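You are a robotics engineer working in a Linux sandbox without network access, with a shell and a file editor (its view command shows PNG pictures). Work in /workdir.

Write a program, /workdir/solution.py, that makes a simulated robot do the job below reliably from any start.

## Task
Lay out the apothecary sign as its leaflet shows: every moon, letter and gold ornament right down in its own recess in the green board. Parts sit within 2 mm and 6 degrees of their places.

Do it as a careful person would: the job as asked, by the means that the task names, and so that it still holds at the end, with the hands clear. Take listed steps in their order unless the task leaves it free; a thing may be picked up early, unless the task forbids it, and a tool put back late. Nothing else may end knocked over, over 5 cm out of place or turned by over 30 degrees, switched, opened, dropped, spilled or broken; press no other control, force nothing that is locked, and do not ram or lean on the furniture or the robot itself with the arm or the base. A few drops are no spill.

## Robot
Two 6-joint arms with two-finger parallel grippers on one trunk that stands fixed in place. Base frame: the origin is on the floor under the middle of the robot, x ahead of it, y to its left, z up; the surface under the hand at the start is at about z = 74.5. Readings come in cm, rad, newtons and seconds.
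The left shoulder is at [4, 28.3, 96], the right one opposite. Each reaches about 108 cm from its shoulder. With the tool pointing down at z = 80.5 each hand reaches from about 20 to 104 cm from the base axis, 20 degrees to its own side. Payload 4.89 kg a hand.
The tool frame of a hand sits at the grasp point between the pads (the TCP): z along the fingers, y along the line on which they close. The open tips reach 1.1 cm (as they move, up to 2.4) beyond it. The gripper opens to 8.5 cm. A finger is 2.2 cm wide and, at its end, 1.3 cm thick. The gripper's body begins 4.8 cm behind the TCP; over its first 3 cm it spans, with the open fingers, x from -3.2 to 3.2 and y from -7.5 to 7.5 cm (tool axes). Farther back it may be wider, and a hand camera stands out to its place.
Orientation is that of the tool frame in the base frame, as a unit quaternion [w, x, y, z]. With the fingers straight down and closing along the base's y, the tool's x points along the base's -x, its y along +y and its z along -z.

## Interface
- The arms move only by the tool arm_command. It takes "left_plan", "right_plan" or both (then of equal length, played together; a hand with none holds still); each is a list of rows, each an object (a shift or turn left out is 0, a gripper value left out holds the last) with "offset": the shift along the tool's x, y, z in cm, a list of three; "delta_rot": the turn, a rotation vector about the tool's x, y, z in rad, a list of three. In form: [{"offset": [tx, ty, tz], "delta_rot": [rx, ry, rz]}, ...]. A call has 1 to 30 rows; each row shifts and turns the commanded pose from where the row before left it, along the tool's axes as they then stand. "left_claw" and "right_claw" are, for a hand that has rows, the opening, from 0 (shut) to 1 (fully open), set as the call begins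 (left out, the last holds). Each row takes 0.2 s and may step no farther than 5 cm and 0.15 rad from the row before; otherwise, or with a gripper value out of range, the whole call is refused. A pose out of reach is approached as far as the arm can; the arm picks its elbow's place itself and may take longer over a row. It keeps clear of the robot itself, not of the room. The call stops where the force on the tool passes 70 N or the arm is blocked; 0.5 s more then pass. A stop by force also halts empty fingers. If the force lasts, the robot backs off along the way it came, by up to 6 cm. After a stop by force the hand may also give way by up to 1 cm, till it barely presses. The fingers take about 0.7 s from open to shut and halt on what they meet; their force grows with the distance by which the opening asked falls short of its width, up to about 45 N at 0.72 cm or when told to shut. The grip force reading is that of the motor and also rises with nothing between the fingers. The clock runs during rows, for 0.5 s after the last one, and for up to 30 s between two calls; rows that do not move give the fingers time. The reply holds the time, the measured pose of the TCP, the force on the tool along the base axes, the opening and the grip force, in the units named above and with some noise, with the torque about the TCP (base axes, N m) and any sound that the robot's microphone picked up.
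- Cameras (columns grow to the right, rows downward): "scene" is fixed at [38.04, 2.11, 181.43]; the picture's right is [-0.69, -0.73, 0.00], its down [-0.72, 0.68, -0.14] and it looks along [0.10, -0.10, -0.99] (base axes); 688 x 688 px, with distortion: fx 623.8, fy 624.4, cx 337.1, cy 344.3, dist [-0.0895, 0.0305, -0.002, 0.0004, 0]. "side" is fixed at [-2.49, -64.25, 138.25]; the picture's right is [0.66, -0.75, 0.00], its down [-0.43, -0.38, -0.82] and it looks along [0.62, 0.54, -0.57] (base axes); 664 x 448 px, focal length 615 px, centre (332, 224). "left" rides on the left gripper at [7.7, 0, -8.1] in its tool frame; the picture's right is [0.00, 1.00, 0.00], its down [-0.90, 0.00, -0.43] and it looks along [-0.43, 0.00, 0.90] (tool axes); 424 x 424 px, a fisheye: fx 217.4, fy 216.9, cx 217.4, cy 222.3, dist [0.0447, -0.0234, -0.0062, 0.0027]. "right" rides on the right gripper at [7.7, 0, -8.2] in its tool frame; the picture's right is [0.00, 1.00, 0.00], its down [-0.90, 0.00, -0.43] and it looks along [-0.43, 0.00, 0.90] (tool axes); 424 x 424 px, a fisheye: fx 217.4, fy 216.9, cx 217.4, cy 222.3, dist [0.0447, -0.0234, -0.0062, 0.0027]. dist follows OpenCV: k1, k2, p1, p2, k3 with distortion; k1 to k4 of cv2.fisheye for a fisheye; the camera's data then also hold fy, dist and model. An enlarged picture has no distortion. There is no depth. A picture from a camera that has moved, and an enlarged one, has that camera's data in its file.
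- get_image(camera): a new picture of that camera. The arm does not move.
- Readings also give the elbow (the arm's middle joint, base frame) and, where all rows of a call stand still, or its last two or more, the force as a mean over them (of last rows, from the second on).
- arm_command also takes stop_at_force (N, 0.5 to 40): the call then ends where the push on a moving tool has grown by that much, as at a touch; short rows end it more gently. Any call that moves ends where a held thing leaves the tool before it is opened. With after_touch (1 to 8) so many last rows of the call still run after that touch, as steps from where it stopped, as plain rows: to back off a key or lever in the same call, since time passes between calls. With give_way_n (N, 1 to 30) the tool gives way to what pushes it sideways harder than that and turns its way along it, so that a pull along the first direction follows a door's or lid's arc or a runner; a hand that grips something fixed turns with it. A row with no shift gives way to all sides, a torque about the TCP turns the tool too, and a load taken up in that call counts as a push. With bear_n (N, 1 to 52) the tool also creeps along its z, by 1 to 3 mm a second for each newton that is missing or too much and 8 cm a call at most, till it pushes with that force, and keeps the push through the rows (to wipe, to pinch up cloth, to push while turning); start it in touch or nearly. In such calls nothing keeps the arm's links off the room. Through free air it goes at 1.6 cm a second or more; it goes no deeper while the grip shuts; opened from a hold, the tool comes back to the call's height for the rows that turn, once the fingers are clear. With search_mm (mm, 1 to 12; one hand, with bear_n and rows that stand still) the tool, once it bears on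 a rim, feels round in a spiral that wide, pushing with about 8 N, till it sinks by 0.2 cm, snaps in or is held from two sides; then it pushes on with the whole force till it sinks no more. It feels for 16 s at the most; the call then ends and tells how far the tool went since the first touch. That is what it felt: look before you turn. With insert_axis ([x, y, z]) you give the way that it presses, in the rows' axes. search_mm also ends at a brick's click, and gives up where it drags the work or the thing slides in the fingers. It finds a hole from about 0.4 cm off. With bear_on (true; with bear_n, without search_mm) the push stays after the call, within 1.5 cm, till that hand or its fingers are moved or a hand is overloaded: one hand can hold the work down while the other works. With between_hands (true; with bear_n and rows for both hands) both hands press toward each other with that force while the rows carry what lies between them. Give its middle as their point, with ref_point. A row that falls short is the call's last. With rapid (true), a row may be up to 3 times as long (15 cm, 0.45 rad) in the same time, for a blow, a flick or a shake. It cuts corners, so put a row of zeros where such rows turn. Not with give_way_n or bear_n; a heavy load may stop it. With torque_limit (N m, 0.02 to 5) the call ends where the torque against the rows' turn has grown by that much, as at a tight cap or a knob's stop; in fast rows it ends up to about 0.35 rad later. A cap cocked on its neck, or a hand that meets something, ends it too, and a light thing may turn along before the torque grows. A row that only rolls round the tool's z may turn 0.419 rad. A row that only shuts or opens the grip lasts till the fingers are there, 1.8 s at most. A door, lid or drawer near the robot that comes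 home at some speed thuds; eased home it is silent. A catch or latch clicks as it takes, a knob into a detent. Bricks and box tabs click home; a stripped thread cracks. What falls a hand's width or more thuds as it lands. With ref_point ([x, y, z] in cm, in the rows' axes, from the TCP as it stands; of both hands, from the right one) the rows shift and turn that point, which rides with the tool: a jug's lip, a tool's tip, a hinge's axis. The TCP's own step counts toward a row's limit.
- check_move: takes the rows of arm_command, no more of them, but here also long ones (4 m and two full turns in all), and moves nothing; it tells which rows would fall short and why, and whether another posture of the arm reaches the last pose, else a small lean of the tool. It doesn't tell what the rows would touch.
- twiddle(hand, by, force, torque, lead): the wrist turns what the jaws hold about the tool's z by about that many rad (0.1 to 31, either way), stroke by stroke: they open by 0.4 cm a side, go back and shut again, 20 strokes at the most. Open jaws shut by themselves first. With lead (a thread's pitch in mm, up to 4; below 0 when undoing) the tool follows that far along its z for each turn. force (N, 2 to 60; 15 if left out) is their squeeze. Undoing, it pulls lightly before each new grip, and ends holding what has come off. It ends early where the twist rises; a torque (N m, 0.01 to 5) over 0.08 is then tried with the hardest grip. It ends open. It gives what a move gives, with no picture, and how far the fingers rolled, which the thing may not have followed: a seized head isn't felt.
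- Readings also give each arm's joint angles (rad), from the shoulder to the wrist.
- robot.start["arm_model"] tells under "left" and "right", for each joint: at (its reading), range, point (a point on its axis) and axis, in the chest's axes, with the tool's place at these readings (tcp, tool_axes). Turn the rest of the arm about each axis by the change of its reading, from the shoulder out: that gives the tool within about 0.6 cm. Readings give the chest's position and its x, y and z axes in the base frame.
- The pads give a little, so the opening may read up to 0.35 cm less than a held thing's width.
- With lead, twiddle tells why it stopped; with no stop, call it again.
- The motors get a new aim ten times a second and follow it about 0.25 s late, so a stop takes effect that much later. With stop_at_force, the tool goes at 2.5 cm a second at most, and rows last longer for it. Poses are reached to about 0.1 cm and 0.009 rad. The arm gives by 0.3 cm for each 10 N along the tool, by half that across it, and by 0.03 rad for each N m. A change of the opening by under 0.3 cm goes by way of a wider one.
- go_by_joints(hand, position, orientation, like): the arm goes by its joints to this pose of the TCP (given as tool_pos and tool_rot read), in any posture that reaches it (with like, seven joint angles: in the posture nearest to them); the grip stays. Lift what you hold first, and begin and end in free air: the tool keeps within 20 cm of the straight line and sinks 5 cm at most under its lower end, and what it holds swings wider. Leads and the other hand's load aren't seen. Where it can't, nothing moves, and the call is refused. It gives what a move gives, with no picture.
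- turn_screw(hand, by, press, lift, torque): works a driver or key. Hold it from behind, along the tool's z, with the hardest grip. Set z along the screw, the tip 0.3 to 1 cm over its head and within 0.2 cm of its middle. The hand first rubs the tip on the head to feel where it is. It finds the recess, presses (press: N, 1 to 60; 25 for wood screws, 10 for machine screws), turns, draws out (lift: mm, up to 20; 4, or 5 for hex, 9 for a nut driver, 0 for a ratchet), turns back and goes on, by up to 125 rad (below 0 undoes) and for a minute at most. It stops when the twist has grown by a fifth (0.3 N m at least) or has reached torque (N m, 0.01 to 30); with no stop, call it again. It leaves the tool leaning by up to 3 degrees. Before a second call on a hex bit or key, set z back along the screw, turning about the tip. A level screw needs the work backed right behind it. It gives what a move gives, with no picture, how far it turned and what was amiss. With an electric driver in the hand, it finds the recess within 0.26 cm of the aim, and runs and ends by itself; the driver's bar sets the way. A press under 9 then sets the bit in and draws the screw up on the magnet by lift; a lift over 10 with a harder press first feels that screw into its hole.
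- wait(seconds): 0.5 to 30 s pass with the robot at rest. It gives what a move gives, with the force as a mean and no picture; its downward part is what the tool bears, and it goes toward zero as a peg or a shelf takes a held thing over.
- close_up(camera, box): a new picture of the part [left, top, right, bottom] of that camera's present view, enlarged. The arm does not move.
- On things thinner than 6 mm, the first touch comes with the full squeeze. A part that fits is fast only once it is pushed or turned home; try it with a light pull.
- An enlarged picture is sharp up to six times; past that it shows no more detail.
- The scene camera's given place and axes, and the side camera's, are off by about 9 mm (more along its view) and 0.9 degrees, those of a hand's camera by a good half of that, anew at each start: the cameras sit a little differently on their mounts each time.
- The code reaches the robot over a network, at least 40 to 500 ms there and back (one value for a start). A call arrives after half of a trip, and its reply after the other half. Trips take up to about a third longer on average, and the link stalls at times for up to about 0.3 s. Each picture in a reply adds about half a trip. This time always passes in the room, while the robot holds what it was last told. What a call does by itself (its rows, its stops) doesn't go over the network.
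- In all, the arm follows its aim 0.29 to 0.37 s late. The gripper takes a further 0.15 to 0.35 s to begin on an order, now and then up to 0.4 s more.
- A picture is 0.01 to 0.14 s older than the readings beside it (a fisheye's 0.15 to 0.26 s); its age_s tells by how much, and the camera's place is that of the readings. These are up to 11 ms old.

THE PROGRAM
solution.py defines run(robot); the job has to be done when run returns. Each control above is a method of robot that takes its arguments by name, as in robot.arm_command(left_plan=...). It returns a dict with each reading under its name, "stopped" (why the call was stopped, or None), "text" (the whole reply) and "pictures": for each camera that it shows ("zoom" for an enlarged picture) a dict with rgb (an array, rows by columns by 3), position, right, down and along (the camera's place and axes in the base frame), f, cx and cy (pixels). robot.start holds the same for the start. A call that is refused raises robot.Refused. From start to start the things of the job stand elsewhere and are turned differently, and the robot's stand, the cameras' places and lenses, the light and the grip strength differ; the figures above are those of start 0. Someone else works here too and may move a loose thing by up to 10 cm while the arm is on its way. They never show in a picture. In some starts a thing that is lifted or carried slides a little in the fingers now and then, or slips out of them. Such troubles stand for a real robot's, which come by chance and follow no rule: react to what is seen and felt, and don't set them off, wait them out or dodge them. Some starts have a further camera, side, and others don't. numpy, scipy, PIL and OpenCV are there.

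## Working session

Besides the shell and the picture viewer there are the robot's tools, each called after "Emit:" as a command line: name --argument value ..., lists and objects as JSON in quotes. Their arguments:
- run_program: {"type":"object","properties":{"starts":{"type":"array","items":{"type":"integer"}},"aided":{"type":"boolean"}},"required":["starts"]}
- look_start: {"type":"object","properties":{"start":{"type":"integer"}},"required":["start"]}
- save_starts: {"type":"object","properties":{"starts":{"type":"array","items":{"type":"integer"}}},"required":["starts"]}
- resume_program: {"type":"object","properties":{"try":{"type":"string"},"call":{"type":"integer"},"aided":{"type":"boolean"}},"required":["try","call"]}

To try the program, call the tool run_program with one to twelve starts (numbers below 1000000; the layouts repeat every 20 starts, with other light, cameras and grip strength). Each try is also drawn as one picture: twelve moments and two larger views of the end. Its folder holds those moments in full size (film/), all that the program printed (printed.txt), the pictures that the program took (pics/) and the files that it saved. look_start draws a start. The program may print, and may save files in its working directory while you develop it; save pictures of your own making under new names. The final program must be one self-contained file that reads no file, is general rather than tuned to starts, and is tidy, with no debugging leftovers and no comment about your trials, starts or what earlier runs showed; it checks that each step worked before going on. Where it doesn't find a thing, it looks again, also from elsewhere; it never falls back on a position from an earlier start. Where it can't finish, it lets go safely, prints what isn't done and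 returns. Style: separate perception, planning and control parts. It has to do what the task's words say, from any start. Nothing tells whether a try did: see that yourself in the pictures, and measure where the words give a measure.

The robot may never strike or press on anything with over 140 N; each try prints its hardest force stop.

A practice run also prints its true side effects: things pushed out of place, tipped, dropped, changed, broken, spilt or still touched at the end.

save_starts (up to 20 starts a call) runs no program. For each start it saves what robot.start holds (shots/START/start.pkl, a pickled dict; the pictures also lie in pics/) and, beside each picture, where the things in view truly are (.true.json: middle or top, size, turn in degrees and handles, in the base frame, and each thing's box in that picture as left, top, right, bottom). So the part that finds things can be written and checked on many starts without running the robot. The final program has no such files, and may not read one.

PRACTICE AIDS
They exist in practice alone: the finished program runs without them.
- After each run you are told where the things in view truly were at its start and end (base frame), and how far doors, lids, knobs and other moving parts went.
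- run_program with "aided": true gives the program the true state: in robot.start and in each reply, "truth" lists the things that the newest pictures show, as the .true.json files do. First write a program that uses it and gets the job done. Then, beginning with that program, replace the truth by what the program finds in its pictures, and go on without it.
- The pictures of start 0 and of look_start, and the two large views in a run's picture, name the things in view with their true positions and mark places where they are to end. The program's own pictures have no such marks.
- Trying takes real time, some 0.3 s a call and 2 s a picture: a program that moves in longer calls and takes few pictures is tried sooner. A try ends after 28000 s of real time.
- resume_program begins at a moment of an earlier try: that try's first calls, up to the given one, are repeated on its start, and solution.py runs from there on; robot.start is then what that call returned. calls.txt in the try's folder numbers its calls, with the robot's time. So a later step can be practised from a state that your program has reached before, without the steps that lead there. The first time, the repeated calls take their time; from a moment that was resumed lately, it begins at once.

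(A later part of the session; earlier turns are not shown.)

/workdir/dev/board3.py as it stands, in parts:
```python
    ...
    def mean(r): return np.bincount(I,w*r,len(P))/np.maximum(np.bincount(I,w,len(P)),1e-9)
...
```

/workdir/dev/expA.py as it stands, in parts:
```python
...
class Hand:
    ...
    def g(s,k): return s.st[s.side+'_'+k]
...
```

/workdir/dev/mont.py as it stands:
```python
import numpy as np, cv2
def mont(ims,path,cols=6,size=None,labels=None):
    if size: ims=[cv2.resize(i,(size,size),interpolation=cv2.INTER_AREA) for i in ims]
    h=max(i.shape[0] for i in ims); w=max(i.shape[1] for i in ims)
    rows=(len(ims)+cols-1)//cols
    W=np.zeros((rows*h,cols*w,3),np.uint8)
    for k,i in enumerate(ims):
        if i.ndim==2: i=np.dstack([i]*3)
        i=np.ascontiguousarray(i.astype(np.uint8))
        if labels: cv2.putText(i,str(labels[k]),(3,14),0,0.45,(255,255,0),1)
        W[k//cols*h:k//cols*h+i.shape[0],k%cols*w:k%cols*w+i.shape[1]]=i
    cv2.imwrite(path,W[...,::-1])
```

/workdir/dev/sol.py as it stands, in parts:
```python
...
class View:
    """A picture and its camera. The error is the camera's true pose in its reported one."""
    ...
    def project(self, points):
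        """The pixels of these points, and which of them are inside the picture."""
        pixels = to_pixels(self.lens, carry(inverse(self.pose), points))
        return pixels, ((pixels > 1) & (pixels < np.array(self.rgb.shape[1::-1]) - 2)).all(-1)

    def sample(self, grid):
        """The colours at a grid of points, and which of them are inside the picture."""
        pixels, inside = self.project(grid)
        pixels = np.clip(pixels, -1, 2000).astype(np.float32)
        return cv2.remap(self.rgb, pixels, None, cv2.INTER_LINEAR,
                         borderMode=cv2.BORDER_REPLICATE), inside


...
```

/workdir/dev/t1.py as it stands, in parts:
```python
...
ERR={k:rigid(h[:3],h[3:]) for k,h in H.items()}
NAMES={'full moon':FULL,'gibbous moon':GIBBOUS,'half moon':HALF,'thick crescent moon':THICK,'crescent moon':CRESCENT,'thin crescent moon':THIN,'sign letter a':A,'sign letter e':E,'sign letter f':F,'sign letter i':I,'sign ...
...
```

Emit:
run_program --starts '[0,1,2,3,4,5,6,7,8,9]' --aided true

```text
start 0: the program ran to its end; ended at 11 s after 12 calls; force stops 0; side effects: none; picture: runs/006_start0/film.png
truly, at the start (base frame, cm): recessed sign board middle [61.2, -7.5, 75.2], turned -90.0 degrees; full moon middle [46.1, 30.1, 75.1], turned 55.0 degrees; gibbous moon middle [44.1, -37.6, 75.1], turned 88.0 degrees; half moon middle [56.3, -47.7, 75.1], turned -46.0 degrees; thick crescent moon middle [47.0, 14.4, 75.1], turned -65.0 degrees; crescent moon middle [58.6, -32.5, 75.1], turned 25.0 degrees; thin crescent moon middle [54.1, 19.8, 75.1], turned -30.0 degrees; sign letter a middle [70.6, 20.7, 75.1], turned 7.0 degrees; sign letter f middle [60.2, 14.0, 75.1], turned -81.0 degrees; sign letter a middle [54.0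, -40.8, 75.1], turned 32.0 degrees; sign letter e middle [55.8, 29.9, 75.1], turned -9.0 degrees; sign letter r middle [46.3, 22.9, 75.1], turned -178.0 degrees; sign letter i middle [63.0, -41.2, 75.1], turned 57.0 degrees; sign letter e middle [51.9, -29.1, 75.1], turned -154.0 degrees; sign letter s middle [50.0, -35.0, 75.1], turned -64.0 degrees; gold scroll middle [72.9, -36.6, 75.2], turned -162.0 degrees
truly, at the end (base frame, cm): recessed sign board middle [61.2, -7.5, 75.2], turned -90.0 degrees; full moon middle [46.1, 30.1, 75.1], turned 55.0 degrees; gibbous moon middle [44.1, -37.6, 75.1], turned 88.0 degrees; half moon middle [56.3, -47.7, 75.1], turned -46.0 degrees; thick crescent moon middle [47.0, 14.4, 75.1], turned -65.0 degrees; crescent moon middle [58.6, -32.5, 75.1], turned 25.0 degrees; thin crescent moon middle [54.1, 19.8, 75.1], turned -30.0 degrees; sign letter a middle [70.6, 20.7, 75.1], turned 7.0 degrees; sign letter f middle [60.2, 14.0, 75.1], turned -81.0 degrees; sign letter a middle [54.0, -40.8, 75.1], turned 32.0 degrees; sign letter e middle [55.8, 29.9, 75.1], turned -9.0 degrees; sign letter r middle [46.3, 22.9, 75.1], turned -178.0 degrees; sign letter i middle [63.0, -41.2, 75.1], turned 57.0 degrees; sign letter e middle [51.9, -29.1, 75.1], turned -154.0 degrees; sign letter s middle [50.0, -35.0, 75.1], turned -64.0 degrees; gold scroll middle [72.9, -36.6, 75.2], turned -162.0 degrees
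 [ 28. -55. 100.] e [-0.9  0.6 -0.3] [ 0.11 -0.23 -0.  ] 
 [ 28.  55. 100.] e [ 0.3 -1.8 -0.2] [-0.11 -0.23  0.  ] 
   wait e [ 0.4 -1.6  0. ] [ 0. -0.  0.]

start 1: the program ran to its end; ended at 11 s after 12 calls; force stops 0; side effects: none; picture: runs/006_start1/film.png
truly, at the start (base frame, cm): recessed sign board middle [64.9, -2.5, 75.2], turned -91.0 degrees; full moon middle [53.6, 37.3, 75.1], turned 127.0 degrees; gibbous moon middle [50.9, -26.3, 75.1], turned -178.0 degrees; half moon middle [51.2, -34.4, 75.1], turned -109.0 degrees; thick crescent moon middle [47.6, 22.2, 75.1], turned 58.0 degrees; crescent moon middle [46.9, -18.4, 75.1], turned 34.0 degrees; thin crescent moon middle [60.4, 33.0, 75.1], turned 34.0 degrees; sign letter a middle [74.4, 36.6, 75.1], turned -61.0 degrees; sign letter f middle [57.7, 24.6, 75.1], turned -80.0 degrees; sign letter a middle [50.8, -44.0, 75.1], turned 162.0 degrees; sign letter e middle [71.1, 30.5, 75.1], turned -127.0 degrees; sign letter r middle [46.7, 32.6, 75.1], turned 163.0 degrees; sign letter i middle [60.6, -38.5, 75.1], turned 37.0 degrees; sign letter e middle [60.4, -30.6, 75.1], turned 98.0 degrees; sign letter s middle [45.8, -10.3, 75.1], turned -162.0 degrees; gold scroll middle [70.1, -28.0, 75.2], turned 85.0 degrees
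truly, at the end (base frame, cm): recessed sign board middle [64.9, -2.5, 75.2], turned -91.0 degrees; full moon middle [53.6, 37.3, 75.1], turned 127.0 degrees; gibbous moon middle [50.9, -26.3, 75.1], turned -178.0 degrees; half moon middle [51.2, -34.4, 75.1], turned -109.0 degrees; thick crescent moon middle [47.6, 22.2, 75.1], turned 58.0 degrees; crescent moon middle [46.9, -18.4, 75.1], turned 34.0 degrees; thin crescent moon middle [60.4, 33.0, 75.1], turned 34.0 degrees; sign letter a middle [74.4, 36.6, 75.1], turned -61.0 degrees; sign letter f middle [57.7, 24.6, 75.1], turned -80.0 degrees; sign letter a middle [50.8, -44.0, 75.1], turned 162.0 degrees; sign letter e middle [71.1, 30.5, 75.1], turned -127.0 degrees; sign letter r middle [46.7, 32.6, 75.1], turned 163.0 degrees; sign letter i middle [60.6, -38.5, 75.1], turned 37.0 degrees; sign letter e middle [60.4, -30.6, 75.1], turned 98.0 degrees; sign letter s middle [45.8, -10.3, 75.1], turned -162.0 degrees; gold scroll middle [70.1, -28.0, 75.2], turned 85.0 degrees
 [ 28. -55. 100.] e [ 0.1 -0.9  1.1] [ 0.11 -0.11 -0.  ] 
 [ 28.  55. 100.] e [ 0.6  0.1 -1.8] [-0.11 -0.23  0.  ] 
   wait e [ 0.7  0.3 -1.5] [ 0. -0.  0.]

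start 2: the program ran to its end; ended at 14 s after 12 calls; force stops 0; side effects: none; picture: runs/006_start2/film.png
truly, at the start (base frame, cm): recessed sign board middle [67.1, -7.6, 75.2], turned -91.0 degrees; full moon middle [51.3, 32.8, 75.1], turned -114.0 degrees; gibbous moon middle [51.1, -38.9, 75.1], turned -115.0 degrees; half moon middle [59.7, -41.3, 75.1], turned 151.0 degrees; thick crescent moon middle [53.9, 16.4, 75.1], turned -160.0 degrees; crescent moon middle [64.5, -30.2, 75.1], turned 116.0 degrees; thin crescent moon middle [59.1, 16.7, 75.1], turned -81.0 degrees; sign letter a middle [76.4, 31.1, 75.1], turned 141.0 degrees; sign letter f middle [71.1, 13.9, 75.1], turned -105.0 degrees; sign letter a middle [58.6, -49.1, 75.1], turned 53.0 degrees; sign letter e middle [58.0, 30.5, 75.1], turned -41.0 degrees; sign letter r middle [50.7, 22.7, 75.1], turned 4.0 degrees; sign letter i middle [69.4, -49.4, 75.1], turned -57.0 degrees; sign letter e middle [57.0, -35.4, 75.1], turned 14.0 degrees; sign letter s middle [48.5, -18.9, 75.1], turned -124.0 degrees; gold scroll middle [78.2, -33.7, 75.2], turned -99.0 degrees
truly, at the end (base frame, cm): recessed sign board middle [67.1, -7.6, 75.2], turned -91.0 degrees; full moon middle [51.3, 32.8, 75.1], turned -114.0 degrees; gibbous moon middle [51.1, -38.9, 75.1], turned -115.0 degrees; half moon middle [59.7, -41.3, 75.1], turned 151.0 degrees; thick crescent moon middle [53.9, 16.4, 75.1], turned -160.0 degrees; crescent moon middle [64.5, -30.2, 75.1], turned 116.0 degrees; thin crescent moon middle [59.1, 16.7, 75.1], turned -81.0 degrees; sign letter a middle [76.4, 31.1, 75.1], turned 141.0 degrees; sign letter f middle [71.1, 13.9, 75.1], turned -105.0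 degrees; sign letter a middle [58.6, -49.1, 75.1], turned 53.0 degrees; sign letter e middle [58.0, 30.5, 75.1], turned -41.0 degrees; sign letter r middle [50.7, 22.7, 75.1], turned 4.0 degrees; sign letter i middle [69.4, -49.4, 75.1], turned -57.0 degrees; sign letter e middle [57.0, -35.4, 75.1], turned 14.0 degrees; sign letter s middle [48.5, -18.9, 75.1], turned -124.0 degrees; gold scroll middle [78.2, -33.7, 75.2], turned -99.0 degrees
 [ 28. -55. 100.] e [ 0.2  0.9 -1.4] [ 0.11 -0.11 -0.  ] 
 [ 28.  55. 100.] e [-0.3 -0.4 -1. ] [-0.11 -0.23  0.  ] 
   wait e [-0.2 -0.2 -0.8] [ 0.   -0.11  0.  ]

start 3: the program ran to its end; ended at 11 s after 12 calls; force stops 0; side effects: none; picture: runs/006_start3/film.png
truly, at the start (base frame, cm): recessed sign board middle [56.2, -2.5, 75.2], turned -90.0 degrees; full moon middle [45.3, 34.6, 75.1], turned 51.0 degrees; gibbous moon middle [44.9, -34.6, 75.1], turned -17.0 degrees; half moon middle [50.4, -41.9, 75.1], turned 11.0 degrees; thick crescent moon middle [37.5, 18.6, 75.1], turned -51.0 degrees; crescent moon middle [58.5, -25.2, 75.1], turned -171.0 degrees; thin crescent moon middle [52.1, 30.2, 75.1], turned -38.0 degrees; sign letter a middle [71.1, 34.4, 75.1], turned -124.0 degrees; sign letter f middle [54.4, 20.5, 75.1], turned -51.0 degrees; sign letter a middle [44.2, -42.9, 75.1], turned -102.0 degrees; sign letter e middle [57.2, 35.5, 75.1], turned 104.0 degrees; sign letter r middle [44.2, 20.4, 75.1], turned -173.0 degrees; sign letter i middle [59.9, -42.3, 75.1], turned 131.0 degrees; sign letter e middle [52.9, -31.3, 75.1], turned -109.0 degrees; sign letter s middle [46.4, -28.2, 75.1], turned -142.0 degrees; gold scroll middle [62.8, -32.0, 75.2], turned 90.0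 degrees
truly, at the end (base frame, cm): recessed sign board middle [56.2, -2.5, 75.2], turned -90.0 degrees; full moon middle [45.3, 34.6, 75.1], turned 51.0 degrees; gibbous moon middle [44.9, -34.6, 75.1], turned -17.0 degrees; half moon middle [50.4, -41.9, 75.1], turned 11.0 degrees; thick crescent moon middle [37.5, 18.6, 75.1], turned -51.0 degrees; crescent moon middle [58.5, -25.2, 75.1], turned -171.0 degrees; thin crescent moon middle [52.1, 30.2, 75.1], turned -38.0 degrees; sign letter a middle [71.1, 34.4, 75.1], turned -124.0 degrees; sign letter f middle [54.4, 20.5, 75.1], turned -51.0 degrees; sign letter a middle [44.2, -42.9, 75.1], turned -102.0 degrees; sign letter e middle [57.2, 35.5, 75.1], turned 104.0 degrees; sign letter r middle [44.2, 20.4, 75.1], turned -173.0 degrees; sign letter i middle [59.9, -42.3, 75.1], turned 131.0 degrees; sign letter e middle [52.9, -31.3, 75.1], turned -109.0 degrees; sign letter s middle [46.4, -28.2, 75.1], turned -142.0 degrees; gold scroll middle [62.8, -32.0, 75.2], turned 90.0 degrees
 [ 28. -55. 100.] e [-2.9  0.9 -0.7] [ 0.11 -0.11 -0.  ] 
 [ 28.  55. 100.] e [-0.3 -1.3  0.1] [-0.11 -0.23  0.  ] 
   wait e [ 0.  -0.9  0.4] [ 0. -0.  0.]

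start 4: the program ran to its end; ended at 11 s after 12 calls; force stops 0; side effects: none; picture: runs/006_start4/film.png
truly, at the start (base frame, cm): recessed sign board middle [56.2, 2.5, 75.2], turned -90.0 degrees; full moon middle [42.2, 43.0, 75.1], turned -46.0 degrees; gibbous moon middle [46.7, -30.5, 75.1], turned -85.0 degrees; half moon middle [55.0, -38.9, 75.1], turned -56.0 degrees; thick crescent moon middle [39.4, 27.8, 75.1], turned -62.0 degrees; crescent moon middle [51.2, -19.5, 75.1], turned 120.0 degrees; thin crescent moon middle [57.3, 32.2, 75.1], turned -14.0 degrees; sign letter a middle [51.6, 32.1, 75.1], turned -81.0 degrees; sign letter f middle [48.2, 25.8, 75.1], turned -43.0 degrees; sign letter a middle [39.4, -33.6, 75.1], turned -32.0 degrees; sign letter e middle [59.1, 43.0, 75.1], turned -99.0 degrees; sign letter r middle [44.5, 36.1, 75.1], turned 91.0 degrees; sign letter i middle [70.1, -29.5, 75.1], turned 45.0 degrees; sign letter e middle [46.3, -24.4, 75.1], turned -72.0 degrees; sign letter s middle [40.2, -24.1, 75.1], turned -51.0 degrees; gold scroll middle [58.2, -24.6, 75.2], turned -105.0 degrees
truly, at the end (base frame, cm): recessed sign board middle [56.2, 2.5, 75.2], turned -90.0 degrees; full moon middle [42.2, 43.0, 75.1], turned -46.0 degrees; gibbous moon middle [46.7, -30.5, 75.1], turned -85.0 degrees; half moon middle [55.0, -38.9, 75.1], turned -56.0 degrees; thick crescent moon middle [39.4, 27.8, 75.1], turned -62.0 degrees; crescent moon middle [51.2, -19.5, 75.1], turned 120.0 degrees; thin crescent moon middle [57.3, 32.2, 75.1], turned -14.0 degrees; sign letter a middle [51.6, 32.1, 75.1], turned -81.0 degrees; sign letter f middle [48.2, 25.8, 75.1], turned -43.0 degrees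; sign letter a middle [39.4, -33.6, 75.1], turned -32.0 degrees; sign letter e middle [59.1, 43.0, 75.1], turned -99.0 degrees; sign letter r middle [44.5, 36.1, 75.1], turned 91.0 degrees; sign letter i middle [70.1, -29.5, 75.1], turned 45.0 degrees; sign letter e middle [46.3, -24.4, 75.1], turned -72.0 degrees; sign letter s middle [40.2, -24.1, 75.1], turned -51.0 degrees; gold scroll middle [58.2, -24.6, 75.2], turned -105.0 degrees
 [ 28. -55. 100.] e [0.1 0.5 0.5] [ 0.11 -0.11 -0.  ] 
 [ 28.  55. 100.] e [ 0.  -1.9 -2.4] [ 0.   -0.23  0.  ] 
   wait e [ 0.1 -1.8 -2.3] [ 0. -0.  0.]

start 5: the program ran to its end; ended at 87 s after 73 calls; force stops 0; side effects: none; picture: runs/006_start5/film.png
truly, at the start (base frame, cm): recessed sign board middle [66.6, -2.5, 75.2], turned -90.0 degrees; full moon middle [58.2, 35.3, 75.1], turned -13.0 degrees; gibbous moon middle [54.9, -36.6, 75.1], turned -77.0 degrees; half moon middle [60.6, -43.0, 75.1], turned -78.0 degrees; thick crescent moon middle [49.2, 19.0, 75.1], turned -2.0 degrees; crescent moon middle [58.8, -25.4, 75.1], turned 88.0 degrees; thin crescent moon middle [64.8, 28.8, 75.1], turned -67.0 degrees; sign letter a middle [70.5, 31.1, 75.1], turned -82.0 degrees; sign letter f middle [61.5, 21.5, 75.1], turned -73.0 degrees; sign letter a middle [47.9, -34.0, 75.1], turned 173.0 degrees; sign letter e middle [64.3, 34.5, 75.1], turned -178.0 degrees; sign letter r middle [53.4, 29.5, 75.1], turned 79.0 degrees; sign letter i middle [67.1, -35.5, 75.1], turned 108.0 degrees; sign letter e middle [69.9, -24.8, 75.1], turned -4.0 degrees; sign letter s middle [49.1, -26.8, 75.1], turned 169.0 degrees; gold scroll middle [74.1, -31.9, 75.2], turned -7.0 degrees
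truly, at the end (base frame, cm): recessed sign board middle [66.6, -2.5, 75.2], turned -90.0 degrees; full moon middle [58.2, 35.3, 75.1], turned -13.0 degrees; gibbous moon middle [54.9, -36.6, 75.1], turned -77.0 degrees; half moon middle [60.6, -43.0, 75.1], turned -78.0 degrees; thick crescent moon middle [49.2, 19.0, 75.1], turned -2.0 degrees; crescent moon middle [58.8, -25.4, 75.1], turned 88.0 degrees; thin crescent moon middle [64.8, 28.8, 75.1], turned -67.0 degrees; sign letter a middle [70.5, 31.1, 75.1], turned -82.0 degrees; sign letter f middle [61.5, 21.5, 75.1], turned -73.0 degrees; sign letter a middle [47.9, -34.0, 75.1], turned 173.0 degrees; sign letter e middle [64.3, 34.5, 75.1], turned -178.0 degrees; sign letter r middle [53.4, 29.5, 75.1], turned 79.0 degrees; sign letter i middle [67.1, -35.5, 75.1], turned 108.0 degrees; sign letter e middle [69.9, -24.8, 75.1], turned -4.0 degrees; sign letter s middle [49.1, -26.8, 75.1], turned 169.0 degrees; gold scroll middle [74.1, -31.9, 75.2], turned -7.0 degrees
.4 -0.7] [ 0. -0.  0.] 
x- [60. 10. 90.] e [-0.7  0.1 -0.6] [ 0. -0.  0.] 
y+ [60.   10.05 90.  ] e [-0.7 -0.4 -0.7] [ 0. -0.  0.] 
y+ [60.  10.1 90. ] e [-0.4 -0.3 -0.6] [ 0. -0.  0.] 
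y+ [60.   10.15 90.  ] e [-0.4 -0.8 -0.7] [ 0. -0.  0.] 
y+ [60.  10.2 90. ] e [-0.5 -0.2 -0.7] [ 0. -0.  0.] 
y+ [60.   10.25 90.  ] e [-0.5 -0.8 -0.8] [ 0. -0.  0.] 
y+ [60.  10.3 90. ] e [-1.1  0.  -0.7] [ 0. -0.  0.] 
y- [60.   10.25 90.  ] e [-1.1  0.5 -0.8] [ 0. -0.  0.] 
y- [60.  10.2 90. ] e [-1.4 -0.  -0.8] [ 0. -0.  0.] 
y- [60.   10.15 90.  ] e [-1.4  0.6 -0.8] [ 0. -0.  0.] 
y- [60.  10.1 90. ] e [-0.3 -0.5 -0.9] [ 0. -0.  0.] 
y- [60.   10.05 90.  ] e [-0.3  0.1 -0.7] [ 0. -0.  0.] 
y- [60. 10. 90.] e [-0.7 -0.4 -0.7] [ 0. -0.  0.] 
z- [60.  10.  89.7] e [-0.7 -0.4 -0.8] [ 0. -0.  0.] 
z- [60.  10.  89.4] e [-0.9 -0.1 -0.4] [ 0. -0.  0.] 
z- [60.  10.  89.1] e [-1.  -0.5 -0.7] [ 0. -0.  0.] 
z- [60.  10.  88.8] e [-0.8 -0.4 -0.6] [ 0. -0.  0.] 
z- [60.  10.  88.5] e [-0.8 -0.5 -0.8] [ 0. -0.  0.] 
z- [60.  10.  88.2] e [-0.8 -0.3 -0.6] [ 0. -0.  0.] 
away [63. 10. 92.] e [-1.  -1.2 -0.5] [-0.   -0.    0.25] 
back [60. 10. 90.] e [-0.8 -0.3 -0.1] [-0.    0.   -0.23] 
down [60. 10. 89.] e [-0.8 -0.3 -0.4] [-0.   -0.   -0.11] 
   wait e [-0.8 -0.3 -0.2] [-0.   -0.   -0.11]
down2 [60.  10.  88.3] e [-0.6 -0.4 -0.9] [-0.   -0.   -0.11] 
away [61.62 12.52 92.  ] e [-0.6  0.5 -1. ] [ 0.   -0.    0.09] 
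back [60. 10. 90.] e [-1.2 -0.5 -1.1] [ 0.11 -0.   -0.  ] 
down [60. 10. 89.] e [-1.2 -0.2 -1.4] [-0.   -0.   -0.11] 
   wait e [-1.2 -0.2 -1.3] [-0.   -0.   -0.11]
down2 [60.  10.  88.3] e [-0.9 -0.2 -1. ] [-0.   -0.   -0.11] 
away [58.75 12.73 92.  ] e [-0.4 -0.6 -0.9] [-0.13 -0.1  -0.09] 
back [60. 10. 90.] e [-1.  -0.8 -1.8] [0.11 0.11 0.11] 
down [60. 10. 89.] e [-1.1 -0.5 -0.6] [ 0.   -0.    0.23] 
   wait e [-1.1 -0.5 -0.5] [ 0.   -0.    0.23]
down2 [60.  10.  88.3] e [-0.6  0.2 -1.8] [ 0.   -0.    0.23] 
away [57.03 10.42 92.  ] e [-1.3  0.1 -1.8] [-0.09 -0.24  0.21] 
back [60. 10. 90.] e [-1.2 -0.2 -1.5] [0.   0.11 0.  ] 
down [60. 10. 89.] e [-0.8 -0.1 -1.4] [-0.   -0.   -0.11] 
   wait e [-0.8 -0.1 -1.4] [-0.   -0.   -0.11]
down2 [60.  10.  88.3] e [-0.3 -0.4 -1.8] [-0.   -0.   -0.11] 
away [58.04  7.73 92.  ] e [-0.9 -0.5 -1.2] [-0.02 -0.23  0.02] 
back [60. 10. 90.] e [-0.7 -0.3 -1.7] [ 0. -0.  0.] 
down [60. 10. 89.] e [-0.9 -0.2 -1.9] [0.   0.   0.11] 
   wait e [-1.  -0.2 -1.9] [0.   0.   0.11]
down2 [60.  10.  88.3] e [-0.6 -0.4 -1.6] [0.   0.   0.11]

start 6: the program ran to its end; ended at 12 s after 12 calls; force stops 0; side effects: none; picture: runs/006_start6/film.png
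truly, at the start (base frame, cm): recessed sign board middle [50.3, 4.9, 75.2], turned -91.0 degrees; full moon middle [40.0, 44.4, 75.1], turned -91.0 degrees; gibbous moon middle [38.6, -23.9, 75.1], turned 177.0 degrees; half moon middle [49.1, -33.2, 75.1], turned -165.0 degrees; thick crescent moon middle [38.0, 28.0, 75.1], turned -77.0 degrees; crescent moon middle [53.3, -21.5, 75.1], turned -32.0 degrees; thin crescent moon middle [44.6, 29.6, 75.1], turned -132.0 degrees; sign letter a middle [74.0, 35.2, 75.1], turned -160.0 degrees; sign letter f middle [54.8, 27.4, 75.1], turned 37.0 degrees; sign letter a middle [41.8, -31.6, 75.1], turned -24.0 degrees; sign letter e middle [47.6, 43.5, 75.1], turned 42.0 degrees; sign letter r middle [39.8, 37.2, 75.1], turned 176.0 degrees; sign letter i middle [57.3, -32.9, 75.1], turned -86.0 degrees; sign letter e middle [46.9, -25.6, 75.1], turned -91.0 degrees; sign letter s middle [45.6, -19.6, 75.1], turned 129.0 degrees; gold scroll middle [62.6, -22.1, 75.2], turned 173.0 degrees
truly, at the end (base frame, cm): recessed sign board middle [50.3, 4.9, 75.2], turned -91.0 degrees; full moon middle [40.0, 44.4, 75.1], turned -91.0 degrees; gibbous moon middle [38.6, -23.9, 75.1], turned 177.0 degrees; half moon middle [49.1, -33.2, 75.1], turned -165.0 degrees; thick crescent moon middle [38.0, 28.0, 75.1], turned -77.0 degrees; crescent moon middle [53.3, -21.5, 75.1], turned -32.0 degrees; thin crescent moon middle [44.6, 29.6, 75.1], turned -132.0 degrees; sign letter a middle [74.0, 35.2, 75.1], turned -160.0 degrees; sign letter f middle [54.8, 27.4, 75.1], turned 37.0 degrees; sign letter a middle [41.8, -31.6, 75.1], turned -24.0 degrees; sign letter e middle [47.6, 43.5, 75.1], turned 42.0 degrees; sign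 letter r middle [39.8, 37.2, 75.1], turned 176.0 degrees; sign letter i middle [57.3, -32.9, 75.1], turned -86.0 degrees; sign letter e middle [46.9, -25.6, 75.1], turned -91.0 degrees; sign letter s middle [45.6, -19.6, 75.1], turned 129.0 degrees; gold scroll middle [62.6, -22.1, 75.2], turned 173.0 degrees
 [ 28. -55. 100.] e [ 0.3 -1.6  1. ] [ 0.23 -0.23 -0.  ] 
 [ 28.  55. 100.] e [ 1.  -0.9  0. ] [-0.11 -0.23  0.  ] 
   wait e [ 1.1 -0.7  0.1] [ 0. -0.  0.]

start 7: the program ran to its end; ended at 10 s after 12 calls; force stops 0; side effects: none; picture: runs/006_start7/film.png
truly, at the start (base frame, cm): recessed sign board middle [57.1, -11.8, 75.2], turned 1.0 degrees; full moon middle [41.4, 29.8, 75.1], turned -77.0 degrees; gibbous moon middle [51.1, -41.0, 75.1], turned -44.0 degrees; half moon middle [40.9, -37.7, 75.1], turned -170.0 degrees; thick crescent moon middle [47.3, 6.6, 75.1], turned 53.0 degrees; crescent moon middle [51.5, -33.0, 75.1], turned -35.0 degrees; thin crescent moon middle [40.5, 6.4, 75.1], turned -88.0 degrees; sign letter a middle [70.5, 27.2, 75.1], turned -96.0 degrees; sign letter f middle [49.2, 13.0, 75.1], turned -48.0 degrees; sign letter a middle [49.2, -47.9, 75.1], turned -84.0 degrees; sign letter e middle [41.7, 15.3, 75.1], turned -81.0 degrees; sign letter r middle [50.9, 28.4, 75.1], turned -143.0 degrees; sign letter i middle [81.7, -41.6, 75.1], turned -172.0 degrees; sign letter e middle [72.8, -36.5, 75.1], turned 32.0 degrees; sign letter s middle [44.6, -31.7, 75.1], turned -102.0 degrees; gold scroll middle [60.8, -32.8, 75.2], turned 103.0 degrees
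truly, at the end (base frame, cm): recessed sign board middle [57.1, -11.8, 75.2], turned 1.0 degrees; full moon middle [41.4, 29.8, 75.1], turned -77.0 degrees; gibbous moon middle [51.1, -41.0, 75.1], turned -44.0 degrees; half moon middle [40.9, -37.7, 75.1], turned -170.0 degrees; thick crescent moon middle [47.3, 6.6, 75.1], turned 53.0 degrees; crescent moon middle [51.5, -33.0, 75.1], turned -35.0 degrees; thin crescent moon middle [40.5, 6.4, 75.1], turned -88.0 degrees; sign letter a middle [70.5, 27.2, 75.1], turned -96.0 degrees; sign letter f middle [49.2, 13.0, 75.1], turned -48.0 degrees; sign letter a middle [49.2, -47.9, 75.1], turned -84.0 degrees; sign letter e middle [41.7, 15.3, 75.1], turned -81.0 degrees; sign letter r middle [50.9, 28.4, 75.1], turned -143.0 degrees; sign letter i middle [81.7, -41.6, 75.1], turned -172.0 degrees; sign letter e middle [72.8, -36.5, 75.1], turned 32.0 degrees; sign letter s middle [44.6, -31.7, 75.1], turned -102.0 degrees; gold scroll middle [60.8, -32.8, 75.2], turned 103.0 degrees
 [ 28. -55. 100.] e [-3.  -0.2  0.7] [ 0.11 -0.23 -0.  ] 
 [ 28.  55. 100.] e [ 0.   0.1 -0.6] [-0.11 -0.23  0.  ] 
   wait e [ 0.2  0.2 -0.4] [ 0. -0.  0.]

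start 8: the program ran to its end; ended at 11 s after 12 calls; force stops 0; side effects: none; picture: runs/006_start8/film.png
truly, at the start (base frame, cm): recessed sign board middle [53.7, 1.5, 75.2], turned -90.0 degrees; full moon middle [43.4, 32.2, 75.1], turned -173.0 degrees; gibbous moon middle [34.7, -30.2, 75.1], turned -81.0 degrees; half moon middle [48.2, -34.3, 75.1], turned -124.0 degrees; thick crescent moon middle [34.6, 19.8, 75.1], turned 86.0 degrees; crescent moon middle [40.1, -22.2, 75.1], turned -91.0 degrees; thin crescent moon middle [50.1, 35.6, 75.1], turned 172.0 degrees; sign letter a middle [63.6, 41.0, 75.1], turned 70.0 degrees; sign letter f middle [38.0, 24.9, 75.1], turned 91.0 degrees; sign letter a middle [36.6, -38.9, 75.1], turned 58.0 degrees; sign letter e middle [42.5, 38.5, 75.1], turned -73.0 degrees; sign letter r middle [35.9, 41.7, 75.1], turned 142.0 degrees; sign letter i middle [56.6, -33.1, 75.1], turned -179.0 degrees; sign letter e middle [49.9, -23.5, 75.1], turned -46.0 degrees; sign letter s middle [35.5, -13.5, 75.1], turned 92.0 degrees; gold scroll middle [60.2, -22.6, 75.2], turned 162.0 degrees
truly, at the end (base frame, cm): recessed sign board middle [53.7, 1.5, 75.2], turned -90.0 degrees; full moon middle [43.4, 32.2, 75.1], turned -173.0 degrees; gibbous moon middle [34.7, -30.2, 75.1], turned -81.0 degrees; half moon middle [48.2, -34.3, 75.1], turned -124.0 degrees; thick crescent moon middle [34.6, 19.8, 75.1], turned 86.0 degrees; crescent moon middle [40.1, -22.2, 75.1], turned -91.0 degrees; thin crescent moon middle [50.1, 35.6, 75.1], turned 172.0 degrees; sign letter a middle [63.6, 41.0, 75.1], turned 70.0 degrees; sign letter f middle [38.0, 24.9, 75.1], turned 91.0 degrees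; sign letter a middle [36.6, -38.9, 75.1], turned 58.0 degrees; sign letter e middle [42.5, 38.5, 75.1], turned -73.0 degrees; sign letter r middle [35.9, 41.7, 75.1], turned 142.0 degrees; sign letter i middle [56.6, -33.1, 75.1], turned -179.0 degrees; sign letter e middle [49.9, -23.5, 75.1], turned -46.0 degrees; sign letter s middle [35.5, -13.5, 75.1], turned 92.0 degrees; gold scroll middle [60.2, -22.6, 75.2], turned 162.0 degrees
 [ 28. -55. 100.] e [0.5 0.6 0.5] [ 0.11 -0.11 -0.  ] 
 [ 28.  55. 100.] e [-1.9 -0.1 -0.6] [ 0.   -0.23  0.  ] 
   wait e [-1.8  0.2 -0.4] [ 0. -0.  0.]

start 9: the program ran to its end; ended at 10 s after 12 calls; force stops 0; side effects: none; picture: runs/006_start9/film.png
truly, at the start (base frame, cm): recessed sign board middle [69.0, 2.7, 75.2], turned -90.0 degrees; full moon middle [54.4, 40.6, 75.1], turned -60.0 degrees; gibbous moon middle [54.6, -27.6, 75.1], turned 168.0 degrees; half moon middle [74.1, -30.7, 75.1], turned 43.0 degrees; thick crescent moon middle [52.5, 27.2, 75.1], turned -74.0 degrees; crescent moon middle [61.3, -26.2, 75.1], turned 124.0 degrees; thin crescent moon middle [62.4, 25.7, 75.1], turned 14.0 degrees; sign letter a middle [77.9, 40.9, 75.1], turned 146.0 degrees; sign letter f middle [60.5, 30.5, 75.1], turned -86.0 degrees; sign letter a middle [60.3, -35.4, 75.1], turned -103.0 degrees; sign letter e middle [65.9, 43.9, 75.1], turned 151.0 degrees; sign letter r middle [54.1, 33.2, 75.1], turned 20.0 degrees; sign letter i middle [89.5, -33.1, 75.1], turned 60.0 degrees; sign letter e middle [69.2, -24.6, 75.1], turned -177.0 degrees; sign letter s middle [58.0, -19.2, 75.1], turned 62.0 degrees; gold scroll middle [79.7, -22.1, 75.2], turned -66.0 degrees
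truly, at the end (base frame, cm): recessed sign board middle [69.0, 2.7, 75.2], turned -90.0 degrees; full moon middle [54.4, 40.6, 75.1], turned -60.0 degrees; gibbous moon middle [54.6, -27.6, 75.1], turned 168.0 degrees; half moon middle [74.1, -30.7, 75.1], turned 43.0 degrees; thick crescent moon middle [52.5, 27.2, 75.1], turned -74.0 degrees; crescent moon middle [61.3, -26.2, 75.1], turned 124.0 degrees; thin crescent moon middle [62.4, 25.7, 75.1], turned 14.0 degrees; sign letter a middle [77.9, 40.9, 75.1], turned 146.0 degrees; sign letter f middle [60.5, 30.5, 75.1], turned -86.0 degrees; sign letter a middle [60.3, -35.4, 75.1], turned -103.0 degrees; sign letter e middle [65.9, 43.9, 75.1], turned 151.0 degrees; sign letter r middle [54.1, 33.2, 75.1], turned 20.0 degrees; sign letter i middle [89.5, -33.1, 75.1], turned 60.0 degrees; sign letter e middle [69.2, -24.6, 75.1], turned -177.0 degrees; sign letter s middle [58.0, -19.2, 75.1], turned 62.0 degrees; gold scroll middle [79.7, -22.1, 75.2], turned -66.0 degrees
 [ 28. -55. 100.] e [0.7 0.5 0.1] [ 0.11 -0.11 -0.  ] 
 [ 28.  55. 100.] e [-0.3 -0.2  0. ] [-0.11 -0.23  0.  ] 
   wait e [-0.3  0.   0.1] [ 0. -0.  0.]
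```

```bash
cd /workdir && cat > dev/t2.py <<'E'
from t1 import *
Q=[v for v in V if isinstance(v['tag'],tuple)]
ims=[];g=[]
for v in Q:
    if NAMES[v['tag'][0]].gold:
        rgb=v['rgb'].astype(np.float32); rgb=cv2.GaussianBlur(rgb,(0,0),0.8)+6
        R_,G_,B_=rgb[...,0],rgb[...,1],rgb[...,2]
        ims.append(v['rgb']); g.append(np.clip((R_-G_)/(R_+G_)*500+110,0,255))
mont(ims+g,'pics/m1.png',cols=6,size=330)
E
python3 dev/t2.py
```

```text
(no output)
```

View /workdir/pics/m1.png

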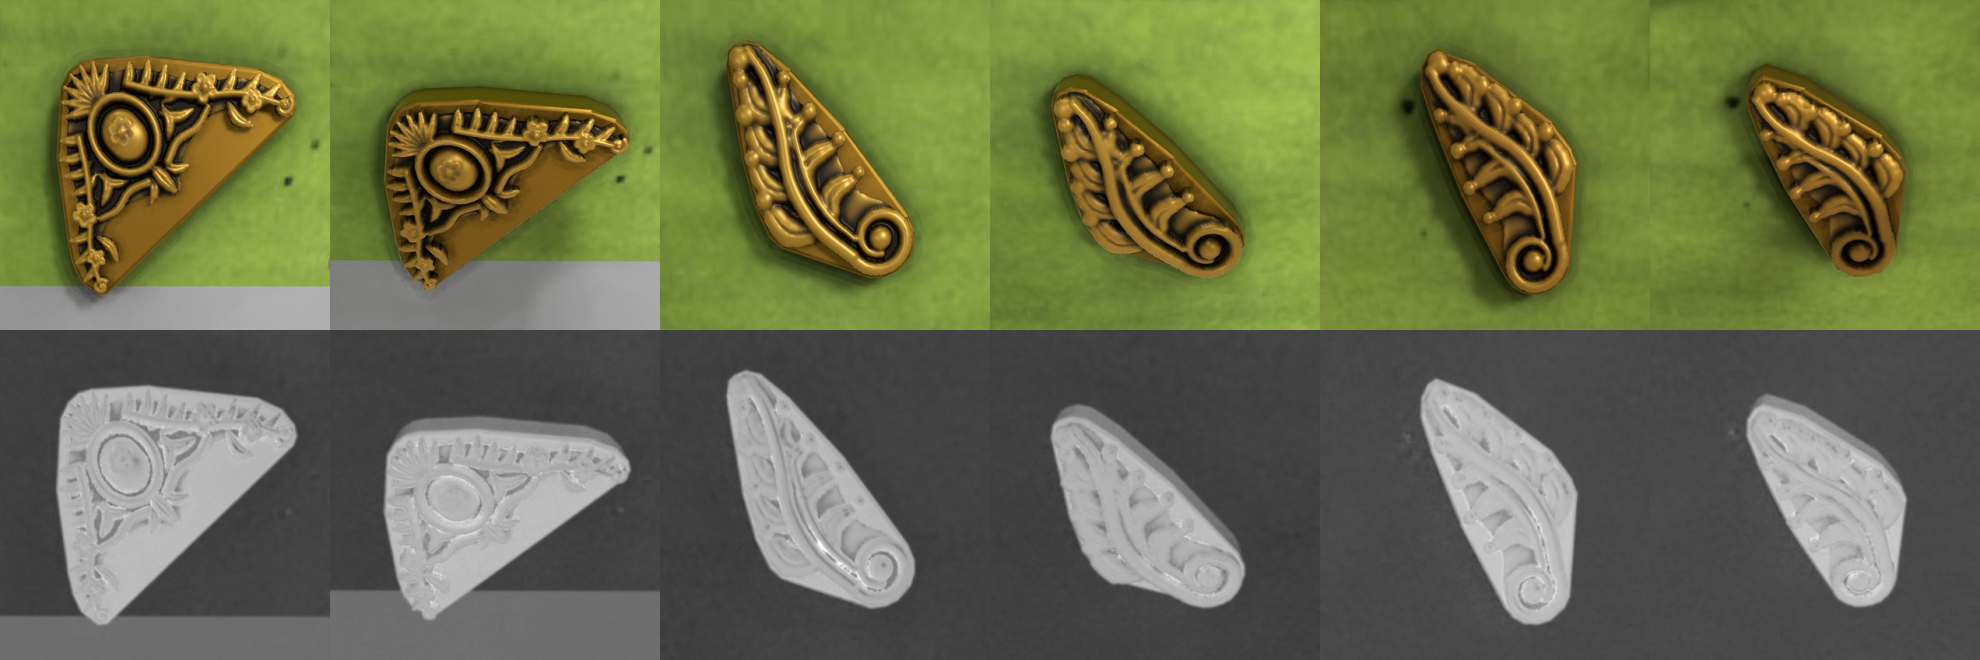

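```bash
cd /workdir && cat > dev/io_.py <<'E'
import json,glob,cv2,numpy as np
def load(png):
    p=json.load(open(png[:-4]+'.json')); p['rgb']=np.ascontiguousarray(cv2.imread(png)[...,::-1]); return p
E
cat runs/005_start5/pics/015_zoom.json; echo; cat runs/005_start5/pics/005_scene.json; echo; python3 - <<'E'
import sys; sys.path.insert(0,'dev')
from mont import *
a=[cv2.resize(cv2.imread(f'runs/005_start5/pics/{n}.png')[...,::-1],None,fx=2,fy=2,interpolation=cv2.INTER_CUBIC) for n in('015_zoom','019_zoom')]
s=cv2.imread('runs/005_start5/pics/000_side.png')[...,::-1]
mont(a+[s],'pics/m1.png',cols=3)
E
```

```text
{"position": [57.3, 0.15, 103.7], "right": [0.0025, 1.0, -0.0031], "down": [0.5867, 0.0011, 0.8097], "along": [0.8097, -0.0038, -0.5867], "f": 202.7, "cx": 217.2, "cy": 294.7, "age_s": 0.203}
{"position": [29.17, 1.29, 177.57], "right": [-0.1678, -0.9858, 0.0], "down": [-0.953, 0.1622, -0.2559], "along": [0.2523, -0.0429, -0.9667], "f": 617.0, "cx": 337.1, "cy": 344.3, "fy": 617.6, "dist": [-0.0895, 0.0305, -0.002, 0.0004, 0], "model": "radial", "age_s": 0.119}
```

View /workdir/pics/m1.png

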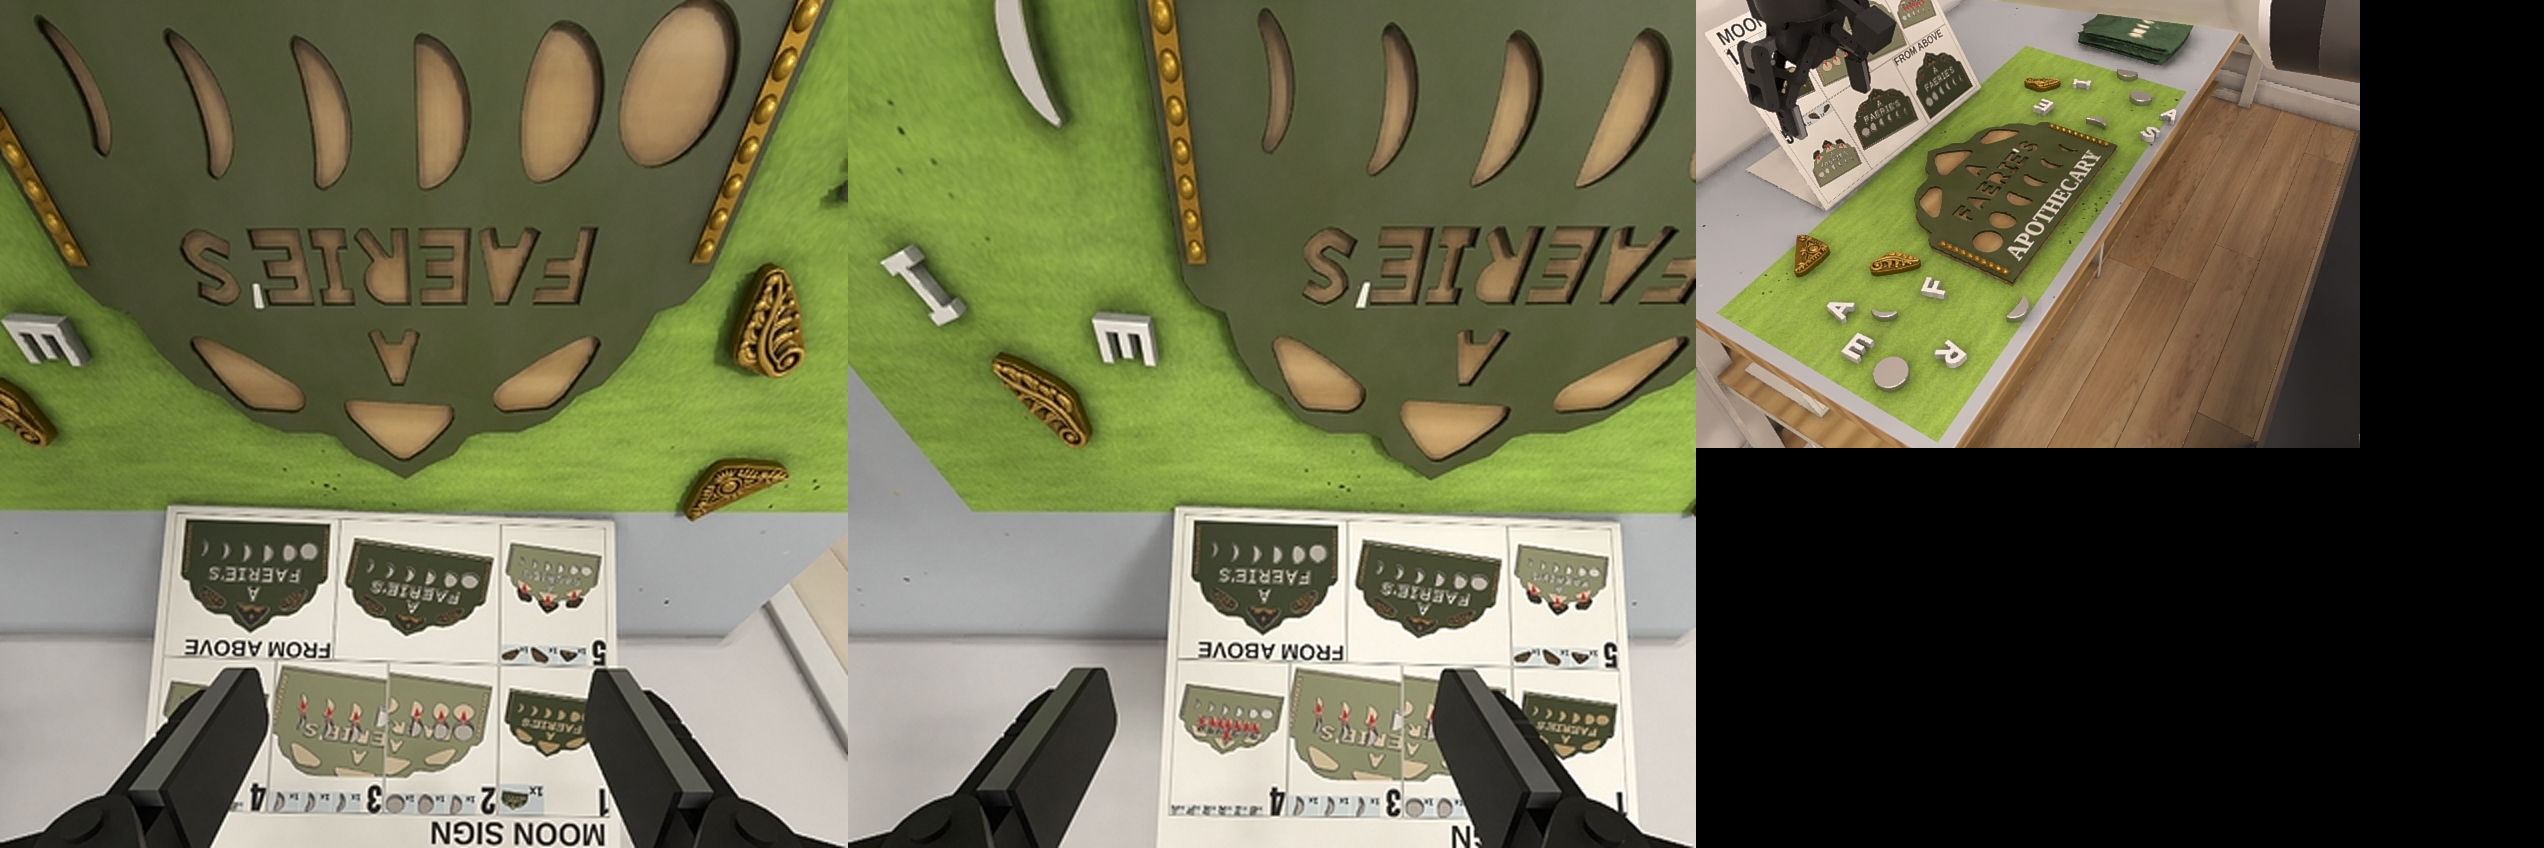

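```bash
cd /workdir && cat > dev/t3.py <<'E'
from t1 import *
from io_ import *
a,c=[View(load(f'runs/005_start5/pics/{n}_zoom.png'),ERR['left']) for n in('015','019')]
def tri(u,v):
    f=lambda X:np.r_[a.project(X)[0]-(np.array(u)+.5)/2+.5,c.project(X)[0]-(np.array(v)+.5)/2+.5]
    r=least_squares(f,[90,0,80]); print(r.x.round(2),r.fun.round(1)); return r.x
P=np.array([tri((167,505),(327,507)),tri((614,521),(772,521)),tri((432,823),(604,826)),tri((333,660),(496,666)),tri((250,633),(415,634)),tri((408,636),(572,638))])
ex=P[0]-P[1]; W=np.linalg.norm(ex); ex[2]=0; ex/=np.linalg.norm(ex); n=np.linalg.svd(P-P.mean(0))[2][2]; n*=np.sign(n[2]); print('W',W,'yaw',np.degrees(np.arctan2(ex[1],ex[0])),'slope',np.degrees(np.arccos(n[2])))
ey=np.cross(n,ex); o=(P[0]+P[1])/2; print(o)
gx,gy=np.meshgrid(np.arange(-25,25,.06),np.arange(36,-4,-.06)); G=o+gx[...,None]*ex+gy[...,None]*ey
sc=View(load('runs/005_start5/pics/005_scene.png'))
mont([v.sample(G)[0] for v in (c,sc)],'pics/m1.png',cols=2)
E
python3 dev/t3.py
```

```text
[ 84.   -24.68  75.09] [-0.   0.2  0.  -0.2]
[85.83 17.2  75.09] [ 0.  -0.3 -0.   0.3]
[ 9.896e+01 -5.000e-02  9.897e+01] [ 0.  -0.2 -0.   0.2]
[92.24 -9.2  86.87] [-0.   0.9  0.  -0.9]
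[ 90.1  -16.54  85.03] [ 0.  -0.3 -0.   0.3]
[90.8  -2.32 84.95] [ 0. -0. -0.  0.]
W 41.91445716455456 yaw -92.50455948391374 slope 59.62809316425785
[84.91910282 -3.73870157 75.09266101]
```

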